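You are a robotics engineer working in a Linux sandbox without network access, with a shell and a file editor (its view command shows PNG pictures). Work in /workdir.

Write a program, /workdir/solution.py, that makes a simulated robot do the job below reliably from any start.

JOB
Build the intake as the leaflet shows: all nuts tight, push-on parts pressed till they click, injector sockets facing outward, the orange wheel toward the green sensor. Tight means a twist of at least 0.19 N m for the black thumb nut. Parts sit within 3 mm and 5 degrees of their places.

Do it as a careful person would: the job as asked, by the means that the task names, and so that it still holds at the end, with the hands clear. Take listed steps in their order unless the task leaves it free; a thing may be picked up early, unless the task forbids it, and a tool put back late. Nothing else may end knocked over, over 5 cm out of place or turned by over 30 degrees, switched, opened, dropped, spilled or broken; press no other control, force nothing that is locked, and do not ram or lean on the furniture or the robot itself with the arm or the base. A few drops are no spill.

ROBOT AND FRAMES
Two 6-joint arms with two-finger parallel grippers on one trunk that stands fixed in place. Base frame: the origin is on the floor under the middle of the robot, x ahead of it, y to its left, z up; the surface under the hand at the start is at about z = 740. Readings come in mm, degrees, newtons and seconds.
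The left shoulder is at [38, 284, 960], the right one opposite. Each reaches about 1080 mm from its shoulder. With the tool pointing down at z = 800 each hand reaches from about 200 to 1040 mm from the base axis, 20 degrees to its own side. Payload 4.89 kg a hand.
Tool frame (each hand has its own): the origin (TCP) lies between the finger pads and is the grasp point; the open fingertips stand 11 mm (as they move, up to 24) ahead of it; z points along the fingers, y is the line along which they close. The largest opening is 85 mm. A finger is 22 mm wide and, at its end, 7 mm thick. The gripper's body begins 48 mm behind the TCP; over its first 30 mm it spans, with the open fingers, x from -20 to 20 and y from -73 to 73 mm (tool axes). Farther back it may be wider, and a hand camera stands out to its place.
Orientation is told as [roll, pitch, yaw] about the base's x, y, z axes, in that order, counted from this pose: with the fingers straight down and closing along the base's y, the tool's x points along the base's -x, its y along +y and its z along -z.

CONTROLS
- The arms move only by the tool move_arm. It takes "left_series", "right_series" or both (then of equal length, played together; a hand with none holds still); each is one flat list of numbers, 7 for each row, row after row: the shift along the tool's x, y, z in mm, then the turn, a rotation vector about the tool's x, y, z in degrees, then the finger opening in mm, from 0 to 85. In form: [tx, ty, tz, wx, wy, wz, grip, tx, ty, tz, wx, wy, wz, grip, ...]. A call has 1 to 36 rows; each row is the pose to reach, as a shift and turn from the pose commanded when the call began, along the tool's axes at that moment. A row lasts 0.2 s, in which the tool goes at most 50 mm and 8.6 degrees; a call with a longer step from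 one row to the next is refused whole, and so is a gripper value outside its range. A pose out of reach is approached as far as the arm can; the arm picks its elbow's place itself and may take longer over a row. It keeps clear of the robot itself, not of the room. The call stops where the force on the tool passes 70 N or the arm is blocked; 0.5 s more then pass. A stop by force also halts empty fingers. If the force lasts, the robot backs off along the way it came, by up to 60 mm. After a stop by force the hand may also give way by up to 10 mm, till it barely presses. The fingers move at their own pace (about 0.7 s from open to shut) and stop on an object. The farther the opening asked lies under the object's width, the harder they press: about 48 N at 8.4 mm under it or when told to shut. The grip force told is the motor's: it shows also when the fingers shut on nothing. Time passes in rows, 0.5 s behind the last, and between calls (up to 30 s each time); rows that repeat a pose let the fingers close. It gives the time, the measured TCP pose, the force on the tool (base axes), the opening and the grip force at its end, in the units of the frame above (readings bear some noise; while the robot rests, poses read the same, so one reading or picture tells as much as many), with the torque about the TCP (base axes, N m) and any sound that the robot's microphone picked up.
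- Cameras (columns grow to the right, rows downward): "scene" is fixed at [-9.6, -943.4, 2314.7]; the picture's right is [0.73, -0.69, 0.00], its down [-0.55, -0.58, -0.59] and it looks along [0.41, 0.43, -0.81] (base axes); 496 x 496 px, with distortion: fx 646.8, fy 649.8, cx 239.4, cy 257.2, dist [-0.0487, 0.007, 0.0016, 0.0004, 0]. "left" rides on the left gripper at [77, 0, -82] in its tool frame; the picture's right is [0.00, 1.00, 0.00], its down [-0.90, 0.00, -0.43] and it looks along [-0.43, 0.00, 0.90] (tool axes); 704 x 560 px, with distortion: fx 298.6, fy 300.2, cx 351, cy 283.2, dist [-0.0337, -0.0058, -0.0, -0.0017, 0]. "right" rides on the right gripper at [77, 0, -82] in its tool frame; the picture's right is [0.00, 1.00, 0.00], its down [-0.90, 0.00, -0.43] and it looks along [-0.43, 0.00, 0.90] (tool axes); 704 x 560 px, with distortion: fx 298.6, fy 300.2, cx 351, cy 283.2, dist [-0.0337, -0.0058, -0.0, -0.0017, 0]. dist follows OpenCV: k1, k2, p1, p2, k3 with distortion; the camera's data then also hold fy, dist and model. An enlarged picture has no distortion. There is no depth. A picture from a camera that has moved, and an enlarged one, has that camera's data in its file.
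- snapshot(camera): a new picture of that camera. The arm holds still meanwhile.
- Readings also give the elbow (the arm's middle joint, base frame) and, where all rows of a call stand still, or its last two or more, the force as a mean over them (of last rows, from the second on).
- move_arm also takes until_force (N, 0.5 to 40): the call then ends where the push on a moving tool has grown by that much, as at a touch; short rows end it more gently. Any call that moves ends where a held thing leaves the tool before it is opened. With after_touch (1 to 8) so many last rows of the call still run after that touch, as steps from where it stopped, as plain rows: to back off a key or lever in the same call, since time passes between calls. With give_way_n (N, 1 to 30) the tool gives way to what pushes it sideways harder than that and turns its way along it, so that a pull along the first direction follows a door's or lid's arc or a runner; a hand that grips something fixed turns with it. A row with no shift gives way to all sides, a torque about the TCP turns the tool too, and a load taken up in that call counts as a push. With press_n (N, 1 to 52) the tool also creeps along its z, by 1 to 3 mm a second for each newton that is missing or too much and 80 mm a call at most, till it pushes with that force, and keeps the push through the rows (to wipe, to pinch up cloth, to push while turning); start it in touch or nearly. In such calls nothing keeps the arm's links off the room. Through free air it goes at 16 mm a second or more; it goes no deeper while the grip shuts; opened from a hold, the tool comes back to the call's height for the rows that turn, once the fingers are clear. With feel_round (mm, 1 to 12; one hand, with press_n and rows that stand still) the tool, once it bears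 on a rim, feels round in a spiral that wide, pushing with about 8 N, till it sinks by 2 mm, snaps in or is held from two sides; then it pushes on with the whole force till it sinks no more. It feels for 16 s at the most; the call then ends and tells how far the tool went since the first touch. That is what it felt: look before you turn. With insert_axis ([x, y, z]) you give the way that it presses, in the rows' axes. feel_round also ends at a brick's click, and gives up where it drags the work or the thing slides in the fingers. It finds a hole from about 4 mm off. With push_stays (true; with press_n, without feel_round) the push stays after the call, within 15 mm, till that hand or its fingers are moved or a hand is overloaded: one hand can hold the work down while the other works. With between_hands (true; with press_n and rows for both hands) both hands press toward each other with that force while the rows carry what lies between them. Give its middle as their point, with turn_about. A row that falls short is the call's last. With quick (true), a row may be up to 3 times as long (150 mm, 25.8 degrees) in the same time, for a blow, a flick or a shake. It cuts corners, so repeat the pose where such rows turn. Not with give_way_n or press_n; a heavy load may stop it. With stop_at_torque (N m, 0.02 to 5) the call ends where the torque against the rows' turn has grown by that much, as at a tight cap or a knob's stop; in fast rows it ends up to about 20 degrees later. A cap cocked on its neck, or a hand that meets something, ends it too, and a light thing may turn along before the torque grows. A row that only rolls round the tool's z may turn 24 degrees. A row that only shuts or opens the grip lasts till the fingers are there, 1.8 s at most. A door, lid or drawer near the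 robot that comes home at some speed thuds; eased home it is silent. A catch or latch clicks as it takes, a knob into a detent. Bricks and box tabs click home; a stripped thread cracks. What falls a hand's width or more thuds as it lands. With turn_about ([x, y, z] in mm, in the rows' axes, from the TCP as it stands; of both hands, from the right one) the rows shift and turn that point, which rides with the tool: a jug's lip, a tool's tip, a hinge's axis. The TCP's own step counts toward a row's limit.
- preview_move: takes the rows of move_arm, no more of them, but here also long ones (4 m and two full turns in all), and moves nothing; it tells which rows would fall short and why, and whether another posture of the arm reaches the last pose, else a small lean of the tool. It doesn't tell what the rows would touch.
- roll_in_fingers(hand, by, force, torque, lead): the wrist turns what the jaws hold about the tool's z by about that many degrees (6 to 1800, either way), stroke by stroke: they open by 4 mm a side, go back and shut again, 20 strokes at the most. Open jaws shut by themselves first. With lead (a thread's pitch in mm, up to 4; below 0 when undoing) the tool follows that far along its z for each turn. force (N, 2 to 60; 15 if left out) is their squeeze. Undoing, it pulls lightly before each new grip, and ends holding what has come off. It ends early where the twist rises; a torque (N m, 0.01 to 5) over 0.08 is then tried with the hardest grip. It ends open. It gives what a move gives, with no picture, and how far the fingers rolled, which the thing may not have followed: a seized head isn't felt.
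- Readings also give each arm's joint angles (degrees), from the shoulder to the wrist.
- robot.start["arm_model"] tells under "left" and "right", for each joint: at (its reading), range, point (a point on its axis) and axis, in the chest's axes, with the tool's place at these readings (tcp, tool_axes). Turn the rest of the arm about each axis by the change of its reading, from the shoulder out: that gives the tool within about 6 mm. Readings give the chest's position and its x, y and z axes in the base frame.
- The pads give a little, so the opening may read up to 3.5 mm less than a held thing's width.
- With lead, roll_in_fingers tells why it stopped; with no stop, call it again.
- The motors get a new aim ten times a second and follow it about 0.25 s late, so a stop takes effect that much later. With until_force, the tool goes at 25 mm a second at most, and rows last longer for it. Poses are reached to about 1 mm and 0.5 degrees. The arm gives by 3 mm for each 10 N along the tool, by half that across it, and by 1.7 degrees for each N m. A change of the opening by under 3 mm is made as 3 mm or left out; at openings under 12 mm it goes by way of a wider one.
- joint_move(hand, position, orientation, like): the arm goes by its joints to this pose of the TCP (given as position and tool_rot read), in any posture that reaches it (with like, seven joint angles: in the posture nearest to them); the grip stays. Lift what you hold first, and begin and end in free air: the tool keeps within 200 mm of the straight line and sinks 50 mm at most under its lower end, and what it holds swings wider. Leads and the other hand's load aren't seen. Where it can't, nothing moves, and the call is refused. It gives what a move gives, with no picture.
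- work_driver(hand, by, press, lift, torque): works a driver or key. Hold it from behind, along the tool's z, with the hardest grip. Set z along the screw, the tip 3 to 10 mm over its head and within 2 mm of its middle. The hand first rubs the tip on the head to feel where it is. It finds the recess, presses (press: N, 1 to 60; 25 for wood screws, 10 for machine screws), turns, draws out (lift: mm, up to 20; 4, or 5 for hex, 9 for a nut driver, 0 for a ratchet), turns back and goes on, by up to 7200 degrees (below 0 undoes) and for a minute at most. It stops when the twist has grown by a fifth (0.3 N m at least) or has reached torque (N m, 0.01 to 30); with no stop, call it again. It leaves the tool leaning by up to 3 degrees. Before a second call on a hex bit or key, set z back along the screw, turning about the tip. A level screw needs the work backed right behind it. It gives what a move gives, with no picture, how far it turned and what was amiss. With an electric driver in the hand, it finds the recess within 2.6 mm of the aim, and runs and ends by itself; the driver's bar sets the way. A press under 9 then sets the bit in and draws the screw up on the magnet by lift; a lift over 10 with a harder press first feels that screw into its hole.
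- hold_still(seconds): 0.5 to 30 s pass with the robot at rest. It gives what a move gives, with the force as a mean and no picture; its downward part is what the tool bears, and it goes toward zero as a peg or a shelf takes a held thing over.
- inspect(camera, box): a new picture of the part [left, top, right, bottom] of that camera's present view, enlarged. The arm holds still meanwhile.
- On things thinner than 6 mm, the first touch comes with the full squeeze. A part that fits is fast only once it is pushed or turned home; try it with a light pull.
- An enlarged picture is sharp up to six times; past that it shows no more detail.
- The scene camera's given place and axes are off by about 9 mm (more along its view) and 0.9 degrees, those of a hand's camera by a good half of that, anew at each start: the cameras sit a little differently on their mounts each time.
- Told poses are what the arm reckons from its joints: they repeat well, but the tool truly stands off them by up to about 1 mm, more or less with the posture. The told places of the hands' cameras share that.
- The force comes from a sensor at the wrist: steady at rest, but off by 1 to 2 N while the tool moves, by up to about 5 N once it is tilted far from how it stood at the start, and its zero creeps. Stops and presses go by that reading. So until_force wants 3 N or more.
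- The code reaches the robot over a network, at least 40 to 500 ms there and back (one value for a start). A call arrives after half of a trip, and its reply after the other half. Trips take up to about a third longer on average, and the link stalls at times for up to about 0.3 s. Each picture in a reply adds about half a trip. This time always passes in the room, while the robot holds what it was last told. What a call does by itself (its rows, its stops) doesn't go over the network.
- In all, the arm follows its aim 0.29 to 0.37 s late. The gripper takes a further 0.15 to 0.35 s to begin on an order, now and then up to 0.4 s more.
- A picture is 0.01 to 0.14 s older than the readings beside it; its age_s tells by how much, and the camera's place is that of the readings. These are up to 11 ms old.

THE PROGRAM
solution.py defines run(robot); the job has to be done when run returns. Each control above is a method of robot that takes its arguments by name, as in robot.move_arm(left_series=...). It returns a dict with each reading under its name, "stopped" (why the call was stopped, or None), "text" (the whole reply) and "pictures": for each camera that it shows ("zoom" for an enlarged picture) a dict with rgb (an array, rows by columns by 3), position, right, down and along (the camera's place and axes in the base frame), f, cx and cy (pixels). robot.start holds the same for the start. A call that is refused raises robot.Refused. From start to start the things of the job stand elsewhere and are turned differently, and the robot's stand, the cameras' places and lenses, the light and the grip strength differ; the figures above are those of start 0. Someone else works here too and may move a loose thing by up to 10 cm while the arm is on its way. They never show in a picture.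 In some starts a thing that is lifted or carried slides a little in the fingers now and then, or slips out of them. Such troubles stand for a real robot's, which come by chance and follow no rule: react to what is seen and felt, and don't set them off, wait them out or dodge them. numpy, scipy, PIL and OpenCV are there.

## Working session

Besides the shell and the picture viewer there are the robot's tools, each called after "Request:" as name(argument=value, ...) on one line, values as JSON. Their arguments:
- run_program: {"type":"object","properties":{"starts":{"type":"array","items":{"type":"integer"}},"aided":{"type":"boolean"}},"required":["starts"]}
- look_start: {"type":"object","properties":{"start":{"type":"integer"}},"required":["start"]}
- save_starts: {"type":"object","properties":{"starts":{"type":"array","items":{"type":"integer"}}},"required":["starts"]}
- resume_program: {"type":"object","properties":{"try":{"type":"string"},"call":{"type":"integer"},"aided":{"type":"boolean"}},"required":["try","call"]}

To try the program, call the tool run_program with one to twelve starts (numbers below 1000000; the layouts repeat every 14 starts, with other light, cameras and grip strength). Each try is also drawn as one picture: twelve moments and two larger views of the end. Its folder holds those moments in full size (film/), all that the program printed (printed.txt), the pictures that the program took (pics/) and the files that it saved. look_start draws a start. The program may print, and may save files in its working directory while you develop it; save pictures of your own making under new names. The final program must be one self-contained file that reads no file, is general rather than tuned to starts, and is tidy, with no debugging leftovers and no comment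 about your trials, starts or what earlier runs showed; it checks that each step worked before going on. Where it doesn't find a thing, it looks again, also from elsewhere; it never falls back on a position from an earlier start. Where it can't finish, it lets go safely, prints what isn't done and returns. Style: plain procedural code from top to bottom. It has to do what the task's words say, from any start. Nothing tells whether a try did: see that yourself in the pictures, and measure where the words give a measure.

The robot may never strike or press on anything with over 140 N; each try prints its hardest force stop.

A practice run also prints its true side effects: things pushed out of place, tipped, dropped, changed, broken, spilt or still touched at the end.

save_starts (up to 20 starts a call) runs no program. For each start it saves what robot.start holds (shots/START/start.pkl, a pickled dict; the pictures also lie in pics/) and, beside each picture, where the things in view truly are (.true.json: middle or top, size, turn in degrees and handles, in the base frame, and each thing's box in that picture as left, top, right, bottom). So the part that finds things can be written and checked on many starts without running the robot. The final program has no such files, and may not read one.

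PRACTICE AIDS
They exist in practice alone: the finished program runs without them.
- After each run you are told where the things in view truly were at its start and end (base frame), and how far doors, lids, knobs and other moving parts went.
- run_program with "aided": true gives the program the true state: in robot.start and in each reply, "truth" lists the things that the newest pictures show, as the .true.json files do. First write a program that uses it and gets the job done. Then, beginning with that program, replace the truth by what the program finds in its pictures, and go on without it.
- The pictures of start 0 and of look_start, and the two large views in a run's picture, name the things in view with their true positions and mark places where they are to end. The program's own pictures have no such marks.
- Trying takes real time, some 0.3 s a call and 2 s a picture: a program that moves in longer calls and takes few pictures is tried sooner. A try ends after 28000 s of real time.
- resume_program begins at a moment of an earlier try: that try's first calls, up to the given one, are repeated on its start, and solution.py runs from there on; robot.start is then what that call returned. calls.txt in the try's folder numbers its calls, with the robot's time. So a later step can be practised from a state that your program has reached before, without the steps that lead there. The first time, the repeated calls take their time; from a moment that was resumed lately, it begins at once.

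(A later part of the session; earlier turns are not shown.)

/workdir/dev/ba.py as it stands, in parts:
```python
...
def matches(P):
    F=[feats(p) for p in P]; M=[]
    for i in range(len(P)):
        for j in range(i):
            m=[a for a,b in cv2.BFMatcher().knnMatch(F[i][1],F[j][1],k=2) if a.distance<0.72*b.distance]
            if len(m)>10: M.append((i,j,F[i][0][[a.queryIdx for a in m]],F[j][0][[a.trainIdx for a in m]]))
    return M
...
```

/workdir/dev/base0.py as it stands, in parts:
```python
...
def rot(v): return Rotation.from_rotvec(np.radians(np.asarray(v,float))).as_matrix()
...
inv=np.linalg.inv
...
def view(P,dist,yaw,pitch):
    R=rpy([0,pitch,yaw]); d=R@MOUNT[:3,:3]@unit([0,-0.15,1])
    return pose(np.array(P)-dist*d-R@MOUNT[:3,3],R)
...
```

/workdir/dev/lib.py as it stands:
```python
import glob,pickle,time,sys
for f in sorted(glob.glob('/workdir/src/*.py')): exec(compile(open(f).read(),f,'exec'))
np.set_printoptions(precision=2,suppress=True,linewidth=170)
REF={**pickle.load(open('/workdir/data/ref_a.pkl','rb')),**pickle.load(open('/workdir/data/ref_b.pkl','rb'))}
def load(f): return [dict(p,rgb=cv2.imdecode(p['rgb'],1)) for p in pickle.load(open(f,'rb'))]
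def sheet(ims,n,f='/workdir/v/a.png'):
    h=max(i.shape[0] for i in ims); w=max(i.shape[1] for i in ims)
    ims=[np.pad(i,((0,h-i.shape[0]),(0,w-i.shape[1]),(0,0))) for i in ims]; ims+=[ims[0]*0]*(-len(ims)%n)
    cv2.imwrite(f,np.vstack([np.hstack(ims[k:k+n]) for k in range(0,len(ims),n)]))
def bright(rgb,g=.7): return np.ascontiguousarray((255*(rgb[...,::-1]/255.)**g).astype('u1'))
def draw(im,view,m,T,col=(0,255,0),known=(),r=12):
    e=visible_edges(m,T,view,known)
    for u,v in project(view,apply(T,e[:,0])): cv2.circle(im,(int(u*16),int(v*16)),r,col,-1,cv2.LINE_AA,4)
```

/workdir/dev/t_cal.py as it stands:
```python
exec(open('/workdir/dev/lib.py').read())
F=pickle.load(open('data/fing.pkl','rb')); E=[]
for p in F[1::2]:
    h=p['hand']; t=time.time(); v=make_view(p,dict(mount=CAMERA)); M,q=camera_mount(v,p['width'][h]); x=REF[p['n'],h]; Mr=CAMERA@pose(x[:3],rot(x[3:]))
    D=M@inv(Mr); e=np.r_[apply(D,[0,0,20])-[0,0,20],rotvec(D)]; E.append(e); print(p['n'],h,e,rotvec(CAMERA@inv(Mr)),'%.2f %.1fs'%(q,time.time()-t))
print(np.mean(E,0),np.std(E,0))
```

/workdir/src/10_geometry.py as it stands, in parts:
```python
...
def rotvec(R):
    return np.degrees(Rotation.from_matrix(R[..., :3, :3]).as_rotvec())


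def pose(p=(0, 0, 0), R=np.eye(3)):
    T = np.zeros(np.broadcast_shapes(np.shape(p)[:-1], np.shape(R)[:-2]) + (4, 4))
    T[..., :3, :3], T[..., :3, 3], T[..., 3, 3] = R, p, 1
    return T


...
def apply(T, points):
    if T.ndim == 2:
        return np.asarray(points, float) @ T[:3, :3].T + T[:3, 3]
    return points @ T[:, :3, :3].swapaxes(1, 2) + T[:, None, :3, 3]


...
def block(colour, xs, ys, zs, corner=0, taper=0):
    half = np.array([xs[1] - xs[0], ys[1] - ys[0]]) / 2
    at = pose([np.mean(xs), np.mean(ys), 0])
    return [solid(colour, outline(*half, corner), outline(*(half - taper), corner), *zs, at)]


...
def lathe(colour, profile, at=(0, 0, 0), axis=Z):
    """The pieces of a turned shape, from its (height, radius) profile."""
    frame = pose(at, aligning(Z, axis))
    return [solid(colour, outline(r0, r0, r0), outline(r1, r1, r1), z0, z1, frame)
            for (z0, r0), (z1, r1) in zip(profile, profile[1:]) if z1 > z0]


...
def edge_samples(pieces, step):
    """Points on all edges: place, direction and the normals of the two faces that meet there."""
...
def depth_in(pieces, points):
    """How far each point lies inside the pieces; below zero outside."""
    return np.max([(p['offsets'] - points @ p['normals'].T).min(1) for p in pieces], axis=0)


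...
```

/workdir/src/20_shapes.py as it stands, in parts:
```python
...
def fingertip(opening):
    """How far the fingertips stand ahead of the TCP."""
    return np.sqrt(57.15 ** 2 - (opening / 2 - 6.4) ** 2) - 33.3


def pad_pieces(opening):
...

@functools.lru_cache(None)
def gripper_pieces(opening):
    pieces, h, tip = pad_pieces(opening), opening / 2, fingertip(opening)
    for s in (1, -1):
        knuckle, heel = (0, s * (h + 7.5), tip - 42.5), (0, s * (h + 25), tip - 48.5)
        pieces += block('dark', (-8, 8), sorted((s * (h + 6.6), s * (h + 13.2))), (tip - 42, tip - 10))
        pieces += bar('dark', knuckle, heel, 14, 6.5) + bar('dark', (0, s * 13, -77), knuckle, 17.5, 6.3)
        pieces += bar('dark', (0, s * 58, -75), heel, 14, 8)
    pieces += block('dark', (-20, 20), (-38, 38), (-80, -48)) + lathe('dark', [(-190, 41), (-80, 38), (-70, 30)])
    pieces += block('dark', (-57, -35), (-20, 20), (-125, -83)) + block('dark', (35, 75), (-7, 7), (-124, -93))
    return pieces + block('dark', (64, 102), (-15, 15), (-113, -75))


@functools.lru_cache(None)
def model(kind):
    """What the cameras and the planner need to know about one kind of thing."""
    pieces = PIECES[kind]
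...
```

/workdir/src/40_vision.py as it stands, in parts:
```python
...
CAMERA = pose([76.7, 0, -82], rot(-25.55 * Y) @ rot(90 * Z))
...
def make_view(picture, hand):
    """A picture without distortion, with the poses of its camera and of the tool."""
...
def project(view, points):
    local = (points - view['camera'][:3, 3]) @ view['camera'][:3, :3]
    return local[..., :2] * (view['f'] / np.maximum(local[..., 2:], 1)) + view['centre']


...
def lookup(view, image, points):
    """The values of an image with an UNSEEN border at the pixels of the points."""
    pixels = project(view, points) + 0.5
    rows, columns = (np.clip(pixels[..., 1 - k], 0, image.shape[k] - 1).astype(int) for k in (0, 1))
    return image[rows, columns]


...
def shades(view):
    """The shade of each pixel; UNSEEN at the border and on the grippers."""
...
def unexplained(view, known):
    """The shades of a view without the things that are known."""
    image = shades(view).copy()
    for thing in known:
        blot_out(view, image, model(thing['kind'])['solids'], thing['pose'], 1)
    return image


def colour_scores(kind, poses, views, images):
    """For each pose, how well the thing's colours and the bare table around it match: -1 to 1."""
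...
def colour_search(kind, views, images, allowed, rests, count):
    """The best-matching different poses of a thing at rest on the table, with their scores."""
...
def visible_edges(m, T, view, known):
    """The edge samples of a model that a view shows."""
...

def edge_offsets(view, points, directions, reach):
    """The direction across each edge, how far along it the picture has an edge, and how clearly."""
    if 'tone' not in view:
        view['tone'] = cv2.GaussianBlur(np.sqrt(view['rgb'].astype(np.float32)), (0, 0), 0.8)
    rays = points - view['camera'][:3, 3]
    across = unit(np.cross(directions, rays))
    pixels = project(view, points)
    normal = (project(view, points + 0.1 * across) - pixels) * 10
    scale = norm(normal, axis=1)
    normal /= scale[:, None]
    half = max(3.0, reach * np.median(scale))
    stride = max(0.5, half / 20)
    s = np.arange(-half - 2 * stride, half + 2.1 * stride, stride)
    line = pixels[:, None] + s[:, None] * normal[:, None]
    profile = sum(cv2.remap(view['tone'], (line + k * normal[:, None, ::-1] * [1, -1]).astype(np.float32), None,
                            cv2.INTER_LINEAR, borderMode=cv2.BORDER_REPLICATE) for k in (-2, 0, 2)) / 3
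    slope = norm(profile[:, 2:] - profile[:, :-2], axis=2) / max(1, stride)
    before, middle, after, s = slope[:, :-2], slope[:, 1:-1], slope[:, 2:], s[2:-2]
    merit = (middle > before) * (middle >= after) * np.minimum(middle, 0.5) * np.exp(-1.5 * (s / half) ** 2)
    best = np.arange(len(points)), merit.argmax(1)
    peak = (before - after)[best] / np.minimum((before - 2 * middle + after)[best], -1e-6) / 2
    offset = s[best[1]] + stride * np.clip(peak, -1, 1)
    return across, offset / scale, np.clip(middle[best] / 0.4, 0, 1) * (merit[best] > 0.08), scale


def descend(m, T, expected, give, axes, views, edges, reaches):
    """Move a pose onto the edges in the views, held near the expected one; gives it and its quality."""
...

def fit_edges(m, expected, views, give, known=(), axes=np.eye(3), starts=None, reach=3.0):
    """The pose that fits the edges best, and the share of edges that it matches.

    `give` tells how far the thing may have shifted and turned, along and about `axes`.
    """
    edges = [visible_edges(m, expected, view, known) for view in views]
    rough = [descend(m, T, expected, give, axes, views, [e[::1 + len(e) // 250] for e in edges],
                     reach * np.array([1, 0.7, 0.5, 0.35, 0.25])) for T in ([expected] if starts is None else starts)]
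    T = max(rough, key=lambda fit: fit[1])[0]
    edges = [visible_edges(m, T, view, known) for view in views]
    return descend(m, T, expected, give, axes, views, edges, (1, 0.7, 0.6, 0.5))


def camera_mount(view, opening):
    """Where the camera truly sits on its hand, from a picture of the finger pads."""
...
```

```bash
cd /workdir; ls start0/pics shots shots/0 shots/0/pics; cat start0/pics/000_left.json; cat shots/0/pics/*scene.true.json | head -c 2500
```

```text
shots:
0
1
10
11
12
13
14
15
2
27
28
3
4
5
6
7
8
9

shots/0:
pics
start.pkl

shots/0/pics:
000_left.json
000_left.png
000_left.true.json
000_right.json
000_right.png
000_right.true.json
000_scene.json
000_scene.png
000_scene.true.json

start0/pics:
000_left.json
000_left.png
000_right.json
000_right.png
000_scene.json
000_scene.png
{"position": [542.3, 195.2, 1104.4], "right": [-0.0009, 1.0, 0.0012], "down": [0.9015, 0.0003, 0.4326], "along": [0.4326, 0.0015, -0.9015], "f": 298.6, "cx": 351.0, "cy": 283.2, "fy": 300.2, "dist": [-0.0337, -0.0058, -0.0, -0.0017, 0], "model": "radial", "age_s": 0.111}{"time_s": 0.0, "things": [{"name": "red fuel rail", "centre": [731.0, 72.0, 754.0], "size": [250.0, 48.0, 27.0], "yaw": 174.0, "tilt": 0, "foot_top_z": [740.0, 767.0], "box": [152, 222, 217, 265]}, {"name": "carbon plenum cover", "centre": [572.0, -169.0, 769.0], "size": [356.0, 88.0, 58.0], "yaw": -86.0, "tilt": 0, "foot_top_z": [740.0, 798.0], "box": [147, 286, 241, 369]}, {"name": "short silver trumpet", "centre": [592.0, -531.0, 758.0], "size": [50.0, 50.0, 36.0], "yaw": -136.0, "tilt": 0, "foot_top_z": [740.0, 776.0], "box": [286, 393, 305, 414]}, {"name": "long blue trumpet", "centre": [890.0, -217.0, 767.0], "size": [50.0, 50.0, 54.0], "yaw": 80.0, "tilt": 0, "foot_top_z": [740.0, 794.0], "box": [280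, 255, 297, 276]}, {"name": "long blue trumpet", "centre": [785.0, -599.0, 767.0], "size": [50.0, 50.0, 54.0], "yaw": 171.0, "tilt": 0, "foot_top_z": [740.0, 794.0], "box": [356, 361, 376, 385]}, {"name": "short silver trumpet", "centre": [729.0, -381.0, 758.0], "size": [50.0, 50.0, 36.0], "yaw": 158.0, "tilt": 0, "foot_top_z": [740.0, 776.0], "box": [282, 325, 299, 345]}, {"name": "fuel injector", "centre": [807.0, 349.0, 748.0], "size": [17.0, 28.0, 52.0], "yaw": 69.0, "tilt": 90, "foot_top_z": [738.0, 758.0], "box": [140, 178, 156, 188]}, {"name": "fuel injector", "centre": [626.0, 191.0, 748.0], "size": [17.0, 28.0, 52.0], "yaw": -109.0, "tilt": 90, "foot_top_z": [738.0, 758.0], "box": [125, 233, 142, 245]}, {"name": "fuel injector", "centre": [948.0, 189.0, 748.0], "size": [17.0, 28.0, 52.0], "yaw": -108.0, "tilt": 90, "foot_top_z": [738.0, 758.0], "box": [203, 183, 218, 193]}, {"name": "fuel injector", "centre": [665.0, -113.0, 750.0], "size": [17.0, 28.0, 52.0], "yaw": 148.0, "tilt": 80, "foot_top_z": [733.0, 766.0]}, {"name": "black thumb nut", "centre": [535.0, 140.0, 747.0], "size": [23.0, 22.0, 15.0], "yaw": -81.0, "tilt": 0, "foot_top_z": [740.0, 755.0], "box": [115, 261, 124, 269]}, {"name": "black thumb nut", "centre": [723.0, 295.0, 747.0], "size": [23.0, 22.0, 15.0], "yaw": -29.0, "tilt": 0, "foot_top_z": [740.0, 755.0], "box": [133, 200, 142, 208]}, {"name": "black thumb nut", "centre": [795.0, 252.0, 747.0], "size": [23.0, 22.0, 15.0], "yaw": 17.0, "tilt": 0, "foot_top_z": [740.0, 755.0], "box": [159, 197, 167, 204]}, {"name": "black thumb nut", "centre": [600.0, 318.0, 747.0], "size": [23.0, 22.0, 15.0], "yaw": -80.0, "tilt": 0, "foot_top_z": [740.0, 755.0], "box": [98, 217, 106, 224]}, {"name": "grey pressure sensor", "centre": [588.
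```

View /workdir/start0/pics/000_right.png

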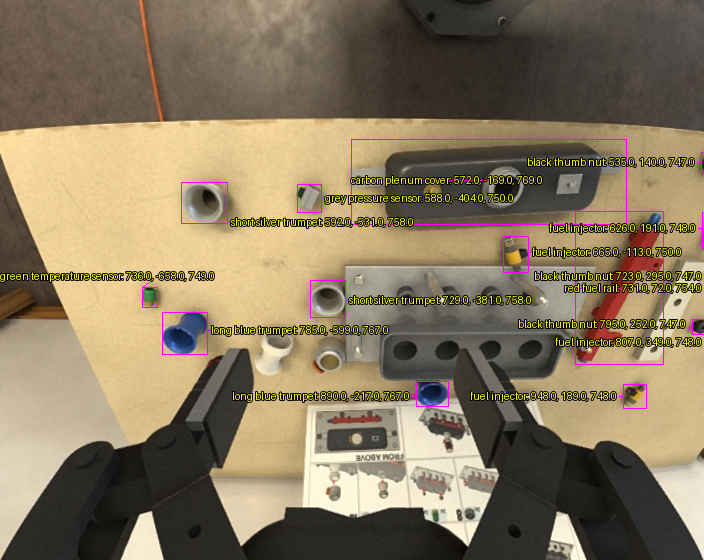

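```bash
cd /workdir; cat > /tmp/a.py <<'E'
exec(open('/workdir/dev/lib.py').read())
print(CAMERA)
F=pickle.load(open('data/fing.pkl','rb')); p=F[1]; print({k:v for k,v in p.items() if k!='rgb'}, p['rgb'].shape)
E
python /tmp/a.py
```

```text
[[  0.    -0.9   -0.43  76.7 ]
 [  1.     0.     0.     0.  ]
 [  0.    -0.43   0.9  -82.  ]
 [  0.     0.     0.     1.  ]]
{'position': array([633.4, 475.5, 982.2]), 'right': array([ 0.98, -0.17,  0.  ]), 'down': array([-0.16, -0.89,  0.43]), 'along': array([-0.07, -0.42, -0.9 ]), 'f': 645.6, 'cx': 350.1, 'cy': 53.3, 'age_s': 0.11, 'hand': 'left', 'tag': 'fing', 'tool': {'left': array([[  0.17,   0.98,   0.  , 620.2 ],
       [  0.98,  -0.17,   0.  , 400.1 ],
       [  0.  ,   0.  ,  -1.  , 900.5 ],
       [  0.  ,   0.  ,   0.  ,   1.  ]]), 'right': array([[  -1. ,    0. ,    0. ,  449.9],
       [   0. ,    1. ,    0. , -559.6],
       [   0. ,    0. ,   -1. , 1080. ],
       [   0. ,    0. ,    0. ,    1. ]])}, 'cmd': {'left': array([[  0.17,   0.98,   0.  , 620.  ],
       [  0.98,  -0.17,   0.  , 400.  ],
       [  0.  ,   0.  ,  -1.  , 900.  ],
       [  0.  ,   0.  ,   0.  ,   1.  ]]), 'right': array([[  -1.,    0.,    0.,  450.],
       [   0.,    1.,    0., -560.],
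       [   0.,    0.,   -1., 1080.],
       [   0.,    0.,    0.,    1.]])}, 'width': {'left': 19.9, 'right': 85.0}, 'q': [-11.8, 16.8, 0.0, 108.2, 125.1, 90.0, -111.7], 'truth': None, 'T': array([[  0.  ,  -0.9 ,  -0.43,  73.34],
       [  1.  ,   0.01,  -0.01,   0.32],
       [  0.01,  -0.43,   0.9 , -73.31],
       [  0.  ,   0.  ,   0.  ,   1.  ]]), 'n': 0} (563, 704, 3)
```

```bash
cd /workdir; python - <<'E'
s=open('src/20_shapes.py').read()
old=s[s.index("@functools.lru_cache(None)\ndef gripper_pieces"):s.index("@functools.lru_cache(None)\ndef model")]
new='''@functools.lru_cache(None)
def gripper_pieces(opening):
    pieces, h, tip = pad_pieces(opening), opening / 2, fingertip(opening)
    for s in (1, -1):
        knuckle, heel = (0, s * (h + 7.5), tip - 42.5), (0, s * (h + 25), tip - 48.5)
        pieces += block('dark', (-8, 8), sorted((s * (h + 6.6), s * (h + 13.2))), (tip - 42, tip - 10))
        pieces += bar('dark', knuckle, heel, 14, 6.5) + bar('dark', (0, s * 13, -77), knuckle, 17.5, 6.3)
        pieces += bar('dark', (0, s * 58, -75), heel, 14, 8)
    return pieces + block('dark', (-20, 20), (-38, 38), (-80, -48))


WRIST_PIECES = (lathe('dark', [(-190, 41), (-80, 38), (-70, 30)]) + block('dark', (-57, -35), (-20, 20), (-125, -83))
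                + block('dark', (35, 75), (-7, 7), (-124, -93)) + block('dark', (64, 102), (-15, 15), (-113, -75)))


'''
open('src/20_shapes.py','w').write(s.replace(old,new))
E
OMP_NUM_THREADS=1 python dev/t_cal.py
```

```text
0 left [ 0.31 -0.29 -0.18 -0.27  0.08  0.08] [-0.45  0.07  0.15] 0.89 0.2s
0 right [-0.06 -0.17 -2.36 -0.15 -0.19 -0.09] [-0.25 -0.2  -0.15] 0.75 0.2s
1 left [ 4.29  0.87 -6.06 -0.35  0.21  0.08] [-0.52  0.22 -0.04] 0.56 0.2s
1 right [-0.6  -0.04  6.32  0.03  0.12 -0.29] [ 0.06  0.12 -0.38] 0.71 0.2s
2 left [-0.96  0.12  0.45  0.2   0.05 -0.15] [ 0.24  0.02 -0.21] 0.83 0.1s
2 right [ 3.44  0.78 -9.8   0.47  0.27 -0.3 ] [ 0.51  0.29 -0.39] 0.51 0.2s
3 left [ 0.25 -0.14 -0.38  0.26  0.11  0.18] [0.41 0.11 0.32] 0.89 0.2s
3 right [ 4.51 -1.   -5.48  0.04  0.17 -0.45] [ 0.04  0.18 -0.29] 0.57 0.2s
4 left [  2.92  -0.83 -10.63  -0.07   0.33  -0.14] [-0.15  0.33 -0.11] 0.52 0.2s
4 right [-0.49 -0.08  0.43  0.06  0.52 -0.09] [ 0.07  0.53 -0.13] 0.88 0.2s
5 left [-0.68 -0.21  0.66  0.08  0.28 -0.09] [ 0.12  0.26 -0.12] 0.86 0.2s
5 right [ 3.94  0.75  4.98 -0.53 -0.09  0.16] [-0.73 -0.1   0.1 ] 0.56 0.2s
6 left [-1.11 -0.17  0.78  0.18 -0.41  0.09] [ 0.25 -0.46  0.14] 0.89 0.2s
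6 right [ 2.92  0.71 -4.94  0.15 -0.13  0.72] [ 0.11 -0.11  0.65] 0.61 0.2s
7 left [-1.33 -0.46  1.97 -0.08  0.33  0.44] [-0.09  0.29  0.61] 0.88 0.2s
7 right [ 3.8   0.07 -4.71 -0.31 -0.18 -0.04] [-0.27 -0.16 -0.24] 0.60 0.2s
8 left [ 2.79  1.03 -4.75  0.19  0.17 -0.37] [ 0.16  0.18 -0.53] 0.62 0.2s
8 right [-0.43 -0.    0.34  0.09  0.56  0.2 ] [0.12 0.57 0.31] 0.85 0.2s
9 left [ 0.4  -0.19  0.07  0.05 -0.14 -0.2 ] [ 0.07 -0.16 -0.27] 0.88 0.2s
9 right [ 0.15 -0.27 -1.26 -0.08 -0.08  0.27] [-0.13 -0.1   0.29] 0.88 0.2s
10 left [-0.53 -0.18  0.45 -0.02  0.27 -0.01] [-0.03  0.24  0.01] 0.90 0.2s
10 right [ 3.4  -1.06 -4.8   0.52 -0.3  -0.22] [ 0.75 -0.3  -0.13] 0.58 0.2s
11 left [-4.27  0.84  5.04 -0.09  0.13  0.38] [-0.12  0.14  0.34] 0.61 0.2s
11 right [ 3.02 -0.48 -4.22 -0.14 -0.26 -0.42] [-0.16 -0.24 -0.35] 0.67 0.2s
12 left [ 0.15 -0.27 -0.16 -0.25  0.12 -0.03] [-0.42  0.11  0.  ] 0.89 0.2s
12 right [ 3.65  0.81 -5.14 -0.17 -0.18  0.43] [-0.3  -0.17  0.32] 0.61 0.2s
13 left [ 3.47  0.36 -4.55  0.25 -0.54 -0.04] [ 0.28 -0.53 -0.22] 0.59 0.2s
13 right [-0.42 -0.17 -1.09 -0.2   0.48 -0.08] [-0.35  0.46 -0.11] 0.84 0.2s
[ 1.16  0.01 -1.75 -0.01  0.06  0.  ] [2.22 0.56 4.02 0.23 0.27 0.27]
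```

```bash
cd /workdir; cat > /tmp/a.py <<'E'
exec(open('/workdir/dev/lib.py').read())
F=pickle.load(open('data/fing.pkl','rb')); ims=[]
for p in [F[1],F[5]]:
    h=p['hand']; v=make_view(p,dict(mount=CAMERA)); M,q=camera_mount(v,p['width'][h]); v=make_view(p,dict(mount=M)); w=p['width'][h]
    m = dict(solids=gripper_pieces(w), edges=edge_samples([p for p in pad_pieces(w) if p['radius'] > 15], 1.0))
    im=bright(p['rgb'],.5); draw(im,v,m,v['tool']); ims.append(im)
sheet(ims,2)
E
python /tmp/a.py
```

```text
(no output)
```

View /workdir/v/a.png

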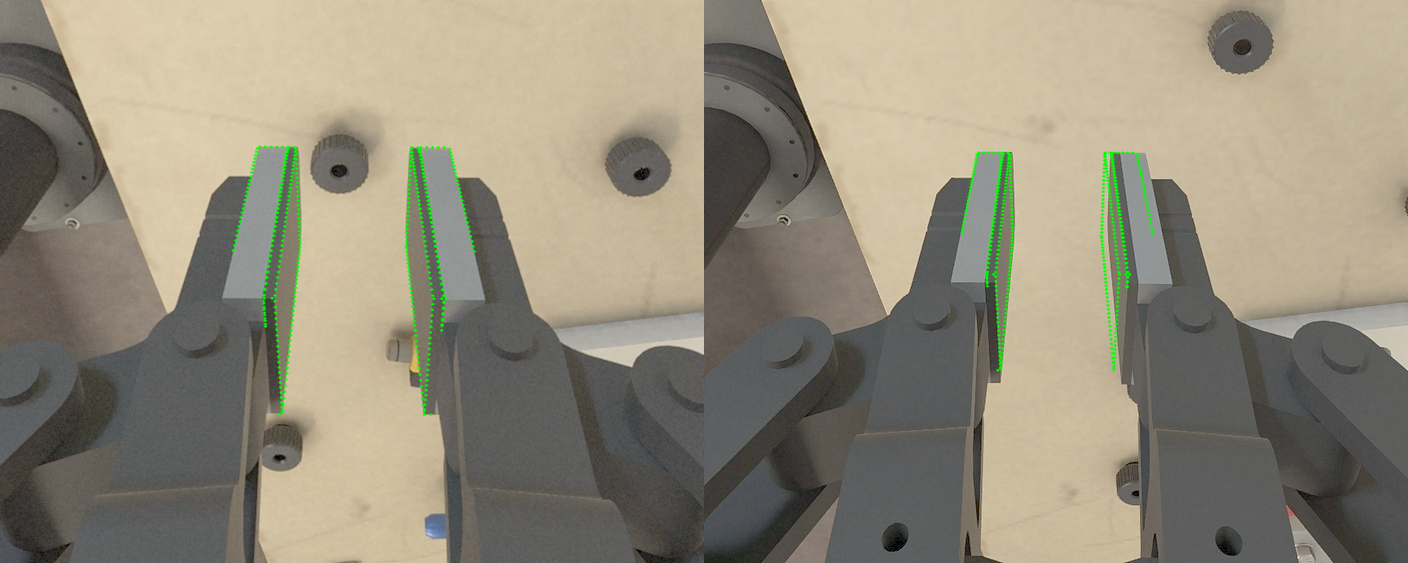

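```bash
cd /workdir; python - <<'E'
s=open('src/40_vision.py').read()
s=s.replace('''def edge_offsets(view, points, directions, reach):
    """The direction across each edge, how far along it the picture has an edge, and how clearly."""
    if 'tone' not in view:
        view['tone'] = cv2.GaussianBlur(np.sqrt(view['rgb'].astype(np.float32)), (0, 0), 0.8)
''','''def tone(view):
    if 'tone' not in view:
        view['tone'] = cv2.GaussianBlur(np.sqrt(view['rgb'].astype(np.float32)), (0, 0), 0.8)
    return view['tone']


def edge_scores(edges, poses, view, tolerance):
    """For each pose, how well the edges lie on edges of the picture that run the same way."""
    slopes = cv2.Sobel(tone(view), -1, 1, 0, scale=1 / 8) + 1j * cv2.Sobel(tone(view), -1, 0, 1, scale=1 / 8)
    field = (slopes ** 2).sum(2)
    field *= np.minimum(np.sqrt(abs(field)) / 0.4, 1) / (abs(field) + 1e-6)
    blur = 0.5 + tolerance * view['f'] / norm(apply(poses[0], edges[0, 0]) - view['camera'][:3, 3])
    field = cv2.GaussianBlur(np.dstack([field.real, field.imag]), (0, 0), blur) @ np.complex64([1, 1j])
    scores = []
    for batch in np.array_split(poses, 1 + len(poses) // 1000):
        points = apply(batch, edges[:, 0])
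        way = (project(view, apply(batch, edges[:, 0] + 0.1 * edges[:, 1])) - project(view, points)) @ [1, 1j]
        scores.append(-(lookup(view, field, points) * way.conj() / way).real.mean(1))
    return np.concatenate(scores)


def edge_offsets(view, points, directions, reach):
    """The direction across each edge, how far along it the picture has an edge, and how clearly."""
''').replace("cv2.remap(view['tone'], (line","cv2.remap(tone(view), (line")
old=s[s.index("def fit_edges"):]
new='''def fit_edges(m, expected, views, give, known=(), axes=np.eye(3), count=0):
    """The pose that fits the edges best, and the share of edges that it matches.

    `give` tells how far the thing may have shifted and turned, along and about `axes`.
    With a `count`, so many poses are tried within twice that range; else the fit starts from the expected one.
    """
    edges = [visible_edges(m, expected, view, known) for view in views]
    starts = [expected]
    if count and len(edges[0]) > 10:
        moves = np.random.default_rng(0).uniform(-2, 2, (count, 6)) * give @ np.kron(np.eye(2), axes.T)
        centre = apply(expected, m['centre'])
        poses = pose(centre + moves[:, :3], rot(moves[:, 3:])) @ pose(-centre) @ expected
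        starts += list(poses[np.argsort(-edge_scores(edges[0][::1 + len(edges[0]) // 120], poses, views[0], 0.5))[:8]])
    few = [e[::1 + len(e) // 250] for e in edges]
    rough = [descend(m, T, expected, give, axes, views, few, (2.5, 2, 1.5, 1, 0.8) if T is expected else (1.5, 1, 0.8))
             for T in starts]
    T = max(rough, key=lambda fit: fit[1])[0]
    edges = [visible_edges(m, T, view, known) for view in views]
    return descend(m, T, expected, give, axes, views, edges, (1, 0.7, 0.6, 0.5))


def camera_mount(view, opening):
    """Where the camera truly sits on its hand, from a picture of the finger pads."""
    pads, eye = pad_pieces(opening), view['camera']
    m = dict(solids=pads, edges=edge_samples([p for p in pads if p['radius'] > 15], 0.5), centre=CAMERA[:3, 3])
    T, quality = fit_edges(m, view['tool'], [view], (4.5, 4.5, 8, 0.25, 0.25, 0.25), axes=eye[:3, :3], count=20000)
    return inv(T) @ eye, quality
'''
open('src/40_vision.py','w').write(s.replace(old,new))
E
OMP_NUM_THREADS=1 python dev/t_cal.py
```

```text
0 left [ 0.29 -0.28 -0.12 -0.27  0.08  0.08] [-0.45  0.07  0.15] 0.82 0.4s
0 right [ 0.1  -0.14  0.18 -0.17 -0.15 -0.11] [-0.25 -0.2  -0.15] 0.77 0.3s
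1 left [-0.17  0.17  0.26 -0.28  0.24 -0.05] [-0.52  0.22 -0.04] 0.81 0.3s
1 right [-0.6  -0.06  0.58  0.05  0.11 -0.27] [ 0.06  0.12 -0.38] 0.80 0.3s
2 left [-0.99  0.12  0.47  0.19  0.08 -0.16] [ 0.24  0.02 -0.21] 0.79 0.3s
2 right [-0.42  0.07  0.53  0.33  0.28 -0.25] [ 0.51  0.29 -0.39] 0.77 0.3s
3 left [ 0.22 -0.15 -0.3   0.24  0.11  0.2 ] [0.41 0.11 0.32] 0.84 0.3s
3 right [ 0.48 -0.1  -0.79  0.03  0.15 -0.18] [ 0.04  0.18 -0.29] 0.80 0.3s
4 left [-1.   -0.13  0.72 -0.09  0.37 -0.1 ] [-0.15  0.33 -0.11] 0.82 0.3s
4 right [-0.51 -0.09  0.58  0.06  0.5  -0.09] [ 0.07  0.53 -0.13] 0.82 0.3s
5 left [-0.67 -0.21  0.64  0.09  0.27 -0.1 ] [ 0.12  0.26 -0.12] 0.80 0.3s
5 right [-0.23 -0.01  0.09 -0.4  -0.1   0.03] [-0.73 -0.1   0.1 ] 0.83 0.4s
6 left [-1.16 -0.17  0.62  0.18 -0.41  0.1 ] [ 0.25 -0.46  0.14] 0.82 0.3s
6 right [-0.61 -0.13  0.17  0.07 -0.09  0.46] [ 0.11 -0.11  0.65] 0.78 0.4s
7 left [-1.31 -0.46  1.76 -0.06  0.31  0.45] [-0.09  0.29  0.61] 0.81 0.3s
7 right [ 0.25 -0.39  0.34 -0.2  -0.15 -0.12] [-0.27 -0.16 -0.24] 0.84 0.3s
8 left [-1.16  0.39  0.95  0.12  0.21 -0.39] [ 0.16  0.18 -0.53] 0.81 0.3s
8 right [-0.45 -0.01  0.45  0.11  0.56  0.22] [0.12 0.57 0.31] 0.81 0.3s
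9 left [ 0.39 -0.19  0.09  0.02 -0.14 -0.21] [ 0.07 -0.16 -0.27] 0.80 0.3s
9 right [ 0.1  -0.27 -1.21 -0.09 -0.08  0.28] [-0.13 -0.1   0.29] 0.82 0.3s
10 left [-0.54 -0.18  0.48 -0.05  0.27 -0.01] [-0.03  0.24  0.01] 0.84 0.3s
10 right [-0.62 -0.39  0.75  0.45 -0.25 -0.08] [ 0.75 -0.3  -0.13] 0.78 0.4s
11 left [ 0.11  0.08 -0.25 -0.04  0.15  0.24] [-0.12  0.14  0.34] 0.84 0.3s
11 right [-0.68 -0.13  0.65 -0.1  -0.19 -0.25] [-0.16 -0.24 -0.35] 0.85 0.3s
12 left [ 0.11 -0.26 -0.05 -0.26  0.11 -0.04] [-0.42  0.11  0.  ] 0.82 0.3s
12 right [ 0.01 -0.05 -0.1  -0.18 -0.15  0.21] [-0.3  -0.17  0.32] 0.83 0.3s
13 left [-0.21 -0.25  0.74  0.17 -0.5  -0.16] [ 0.28 -0.53 -0.22] 0.77 0.3s
13 right [-0.4  -0.16 -1.11 -0.22  0.48 -0.08] [-0.35  0.46 -0.11] 0.78 0.3s
[-0.35 -0.12  0.25 -0.01  0.07 -0.01] [0.5  0.18 0.61 0.2  0.26 0.21]
```

```bash
cd /workdir; cat > dev/t_cal.py <<'E'
exec(open('/workdir/dev/lib.py').read())
F=pickle.load(open('data/fing.pkl','rb')); E=[]
for a,b in zip(F[0::2],F[1::2]):
    e=[]
    for p in (a,b):
        h=p['hand']; v=make_view(p,dict(mount=CAMERA)); M,q=camera_mount(v,p['width'][h]); x=REF[p['n'],h]; Mr=CAMERA@pose(x[:3],rot(x[3:]))
        D=M@inv(Mr); e+=[*(apply(D,[0,0,20])-[0,0,20]),*rotvec(D),q]
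    E.append(e)
    if p['n']<5: print(p['n'],h,np.array(e),a['width'][h],b['width'][h])
E=np.array(E); print(np.mean(E,0),np.std(E,0),np.std(E[:,:7]-E[:,7:],0),sep='\n')
E
OMP_NUM_THREADS=1 python dev/t_cal.py
```

```text
0 left [ 0.22 -0.3  -3.09 -0.23  0.06  0.02  0.71  0.29 -0.28 -0.12 -0.27  0.08  0.08  0.82] 85.0 19.9
0 right [ 0.31 -0.18  0.36 -0.19 -0.15 -0.13  0.79  0.1  -0.14  0.18 -0.17 -0.15 -0.11  0.77] 85.0 19.9
1 left [ 0.27  0.14  0.2  -0.29  0.24 -0.13  0.79 -0.17  0.17  0.26 -0.28  0.24 -0.05  0.81] 85.2 19.6
1 right [-0.02 -0.13  0.3   0.01  0.13 -0.24  0.77 -0.6  -0.06  0.58  0.05  0.11 -0.27  0.8 ] 85.2 20.0
2 left [-0.11  0.11 -0.33  0.14  0.05 -0.14  0.75 -0.99  0.12  0.47  0.19  0.08 -0.16  0.79] 85.3 20.0
2 right [ 0.21 -0.11  0.37  0.34  0.27 -0.25  0.77 -0.42  0.07  0.53  0.33  0.28 -0.25  0.77] 85.3 20.0
3 left [ 0.36 -0.12 -0.08  0.34  0.15  0.18  0.76  0.22 -0.15 -0.3   0.24  0.11  0.2   0.84] 85.3 20.0
3 right [ 0.39 -0.17 -0.29 -0.01  0.15 -0.13  0.76  0.48 -0.1  -0.79  0.03  0.15 -0.18  0.8 ] 85.3 20.0
4 left [-0.37 -0.17 -3.1  -0.1   0.33 -0.14  0.69 -1.   -0.13  0.72 -0.09  0.37 -0.1   0.82] 85.1 20.0
4 right [-0.03 -0.12  0.32  0.04  0.5  -0.11  0.74 -0.51 -0.09  0.58  0.06  0.5  -0.09  0.82] 85.1 20.3
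[ 0.01 -0.14 -0.37 -0.01  0.07 -0.03  0.76 -0.35 -0.12  0.25 -0.01  0.07 -0.01  0.81]
[0.24 0.17 1.31 0.2  0.25 0.2  0.05 0.5  0.18 0.61 0.2  0.26 0.21 0.02]
[0.33 0.07 1.4  0.04 0.02 0.05 0.05]
```

```bash
cd /workdir; python - <<'E'
s=open('src/40_vision.py').read()
s=s.replace('''def camera_mount(view, opening):''','''def camera_mount(view, opening, give, count):''').replace("(4.5, 4.5, 8, 0.25, 0.25, 0.25), axes=eye[:3, :3], count=20000)","(give, give, 1.8 * give, 0.25, 0.25, 0.25), (), eye[:3, :3], count)")
open('src/40_vision.py','w').write(s)
E
cat > dev/t_cal.py <<'E'
exec(open('/workdir/dev/lib.py').read())
F=pickle.load(open('data/fing.pkl','rb')); E=[]; MOUNTS={}
for a,b in zip(F[0::2],F[1::2]):
    e=[]; M=CAMERA
    for p,g,c in ((b,4.5,20000),(a,.4,0)):
        h=p['hand']; v=make_view(p,dict(mount=M)); M,q=camera_mount(v,min(85,p['width'][h]),g,c); x=REF[p['n'],h]; Mr=CAMERA@pose(x[:3],rot(x[3:]))
        D=M@inv(Mr); e+=[*(apply(D,[0,0,20])-[0,0,20]),*rotvec(D),q]
    E.append(e); MOUNTS[p['n'],h]=M
E=np.array(E); print(np.mean(E,0),np.std(E,0),np.std(E[:,:7]-E[:,7:],0),sep='\n'); pickle.dump(MOUNTS,open('data/mounts.pkl','wb'))
E
OMP_NUM_THREADS=1 python dev/t_cal.py
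```

```text
[-0.35 -0.12  0.25 -0.01  0.07 -0.01  0.81 -0.09 -0.14  0.29 -0.    0.14 -0.01  0.76]
[0.5  0.18 0.61 0.2  0.26 0.21 0.02 0.24 0.16 0.59 0.15 0.26 0.15 0.04]
[0.33 0.06 0.52 0.07 0.07 0.09 0.05]
```

```bash
cd /workdir; cat > src/45_finding.py <<'E'
# ---------------------------------------------------------------- finding the things

KIT = {'base': 1, 'leaflet': 1, 'cover': 1, 'holder': 1, 'rail': 1, 'blue trumpet': 2, 'filter': 1, 'injector': 4,
       'green sensor': 1, 'restrictor': 1, 'throttle': 1, 'silver trumpet': 2, 'grey sensor': 1, 'nut': 4}


def find_table(views):
    """The lowest and highest x and y of the table top, as far as the views show it."""
    grid = np.stack(np.meshgrid(np.arange(250, 1400, 5.0), np.arange(-1100, 1100, 5.0), TABLE, indexing='ij'), -1)[:, :, 0]
    seen = np.array([lookup(view, shades(view), grid) for view in views])
    wood = ((seen == 0).sum(0) > 0.3 * (seen != UNSEEN).sum(0)).astype(np.uint8)
    labels = cv2.connectedComponents(cv2.morphologyEx(wood, cv2.MORPH_OPEN, np.ones((5, 5))))[1]
    top = grid[labels == 1 + np.bincount(labels.ravel())[1:].argmax()][:, :2]
    return np.percentile(top, [0.2, 99.8], axis=0)


def on_table(points, margin=0):
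    low, high = world['table']
    return ((points[..., :2] > low + margin) & (points[..., :2] < high - margin)).all(-1)


def centre_of(thing):
    return apply(thing['pose'], model(thing['kind'])['centre'])


def overlap(kind, T, known):
    """How deep a thing at this pose would stand in the known things."""
    m = model(kind)
    points, centre = apply(T, m['spots']), apply(T, m['centre'])
    near = [t for t in known if norm(centre_of(t) - centre) < m['radius'] + model(t['kind'])['radius']]
    return max([depth_in(model(t['kind'])['solids'], apply(inv(t['pose']), points)).max() for t in near], default=-1)


def nearest_views(views, point, count):
    showing = [view for view in views if lookup(view, shades(view), point) != UNSEEN]
    return sorted(showing, key=lambda view: norm(view['camera'][:3, 3] - point) / view['f'])[:count]


def search(kind, views, known, allowed, rests, count):
    """Where things of a kind may lie on the table, the likeliest first, as (merit, pose)."""
    m = model(kind)
    images = [unexplained(view, known) for view in views]
    found = []
    for score, T in colour_search(kind, views, images, allowed, rests, count):
        best = nearest_views(views, apply(T, m['centre']), 3)
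        if score > 0.15 and best:
            size = 2 + m['radius'] / 40
            T, quality = fit_edges(m, T, best, (size, size, 0.5, 0.5, 0.5, 150 * size / (20 + m['radius']) / 2), known, count=400)
            score = colour_scores(kind, T[None], views, images)[0]
            found.append((score + quality - np.clip(overlap(kind, T, known) - 3, 0, 10) / 10, T, score, quality))
    return sorted(found, key=lambda item: -item[0])
E
cat >> dev/lib.py <<'E'
import json
world={}
MOUNTS=pickle.load(open('/workdir/data/mounts.pkl','rb'))
NAMES={'red fuel rail':'rail','carbon plenum cover':'cover','short silver trumpet':'silver trumpet','long blue trumpet':'blue trumpet','fuel injector':'injector','black thumb nut':'nut','grey pressure sensor':'grey sensor','green temperature sensor':'green sensor'}
def truth(n):
    out=[]
    for c in ('scene','left','right'):
        for t in json.load(open(f'/workdir/shots/{n}/pics/000_{c}.true.json'))['things']:
            if not any(norm(np.subtract(t['centre'],o['centre']))<2 for o in out): out.append(t)
    return out
def survey_views(n,tags=('survey',),low=False):
    V=[]
    for p in load(f'/workdir/data/s{n}.pkl'):
        if p['tag'] in tags and (low or p['position'][2]>1050):
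            h=p['hand']; v=make_view(p,dict(mount=MOUNTS[n,h])); v['grippers']=[(gripper_pieces(85),v['tool'])]; V.append(v)
    return V
E
cat > dev/t_find.py <<'E'
exec(open('/workdir/dev/lib.py').read())
for n in map(int,sys.argv[1:]):
    t0=time.time(); V=survey_views(n); world['table']=find_table(V); print(n,world['table'].ravel(),'%.1fs'%(time.time()-t0)); known=[]; TR=truth(n)
    for kind,c in KIT.items():
        t0=time.time(); F=search(kind,V,known,lambda p:on_table(p),model(kind)['rests'][:RN.get(kind,1)] if (RN:={'injector':2,'grey sensor':2}) else 0,3*c+2); s=''; got=[]
        for mer,T,sc,q in F:
            th=dict(kind=kind,pose=T)
            if any(norm(centre_of(th)-centre_of(g))<model(kind)['radius'] for g in got): continue
            d=min([norm((centre_of(th)-t['centre'])[:2]) for t in TR if NAMES.get(t['name'])==kind],default=-1)
            if len(got)==c: s+=' |'
            s+=' %.2f+%.2f=%.2f(%.0f)'%(sc,q,mer,d); got.append(th)
            if len(got)>c: break
        known+=got[:c]; print('  ',kind,s,'%.1fs'%(time.time()-t0))
    pickle.dump((world['table'],known),open(f'data/k{n}.pkl','wb'))
E
OMP_NUM_THREADS=1 python dev/t_find.py 0
```

```text
0 [ 500. -165. 1205.  480.] 0.3s
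   base  0.76+0.52=1.28(-1) 3.6s
   leaflet  0.65+0.72=1.37(-1) 1.3s
   cover  0.63+0.54=1.17(2) 1.6s
   holder  0.76+0.68=1.44(-1) 1.9s
   rail  0.74+0.53=1.27(1) 1.2s
   blue trumpet  0.1s
   filter  0.0s
   injector  0.20+0.52=0.72(2) 0.22+0.47=0.69(3) 0.19+0.48=0.67(1) 2.4s
   green sensor  0.1s
   restrictor  0.44+0.11=0.56(-1) 1.9s
   throttle  1.3s
   silver trumpet  0.32+0.21=0.53(646) 0.30+0.18=0.48(857) | 0.25+0.20=0.45(934) 1.0s
   grey sensor  0.34+0.32=0.66(717) | 0.26+0.32=0.58(724) 3.5s
   nut  0.73+0.62=1.35(1) 0.67+0.53=1.20(3) 0.64+0.51=1.15(2) 0.22+0.47=0.45(164) | 0.03+0.38=0.09(196) 2.1s
```

```bash
cd /workdir; cat >> dev/lib.py <<'E'
PAL=np.array([(120,190,230),(60,100,130),(0,0,0),(90,80,80),(170,160,160),(255,255,255),(0,0,255),(30,0,110),(255,60,0),(0,160,0),(0,255,255),(0,130,255),(0,150,150),(255,0,255)],'u1')
E
cat > /tmp/a.py <<'E'
exec(open('/workdir/dev/lib.py').read())
V=survey_views(int(sys.argv[1])); ims=[]
for i in (0,1,5,6): ims+=[cv2.resize(x,None,fx=.6,fy=.6,interpolation=cv2.INTER_AREA) for x in (V[i]['rgb'][...,::-1].copy(),PAL[shades(V[i])])]
sheet(ims,4)
E
python /tmp/a.py 0
```

```text
(no output)
```

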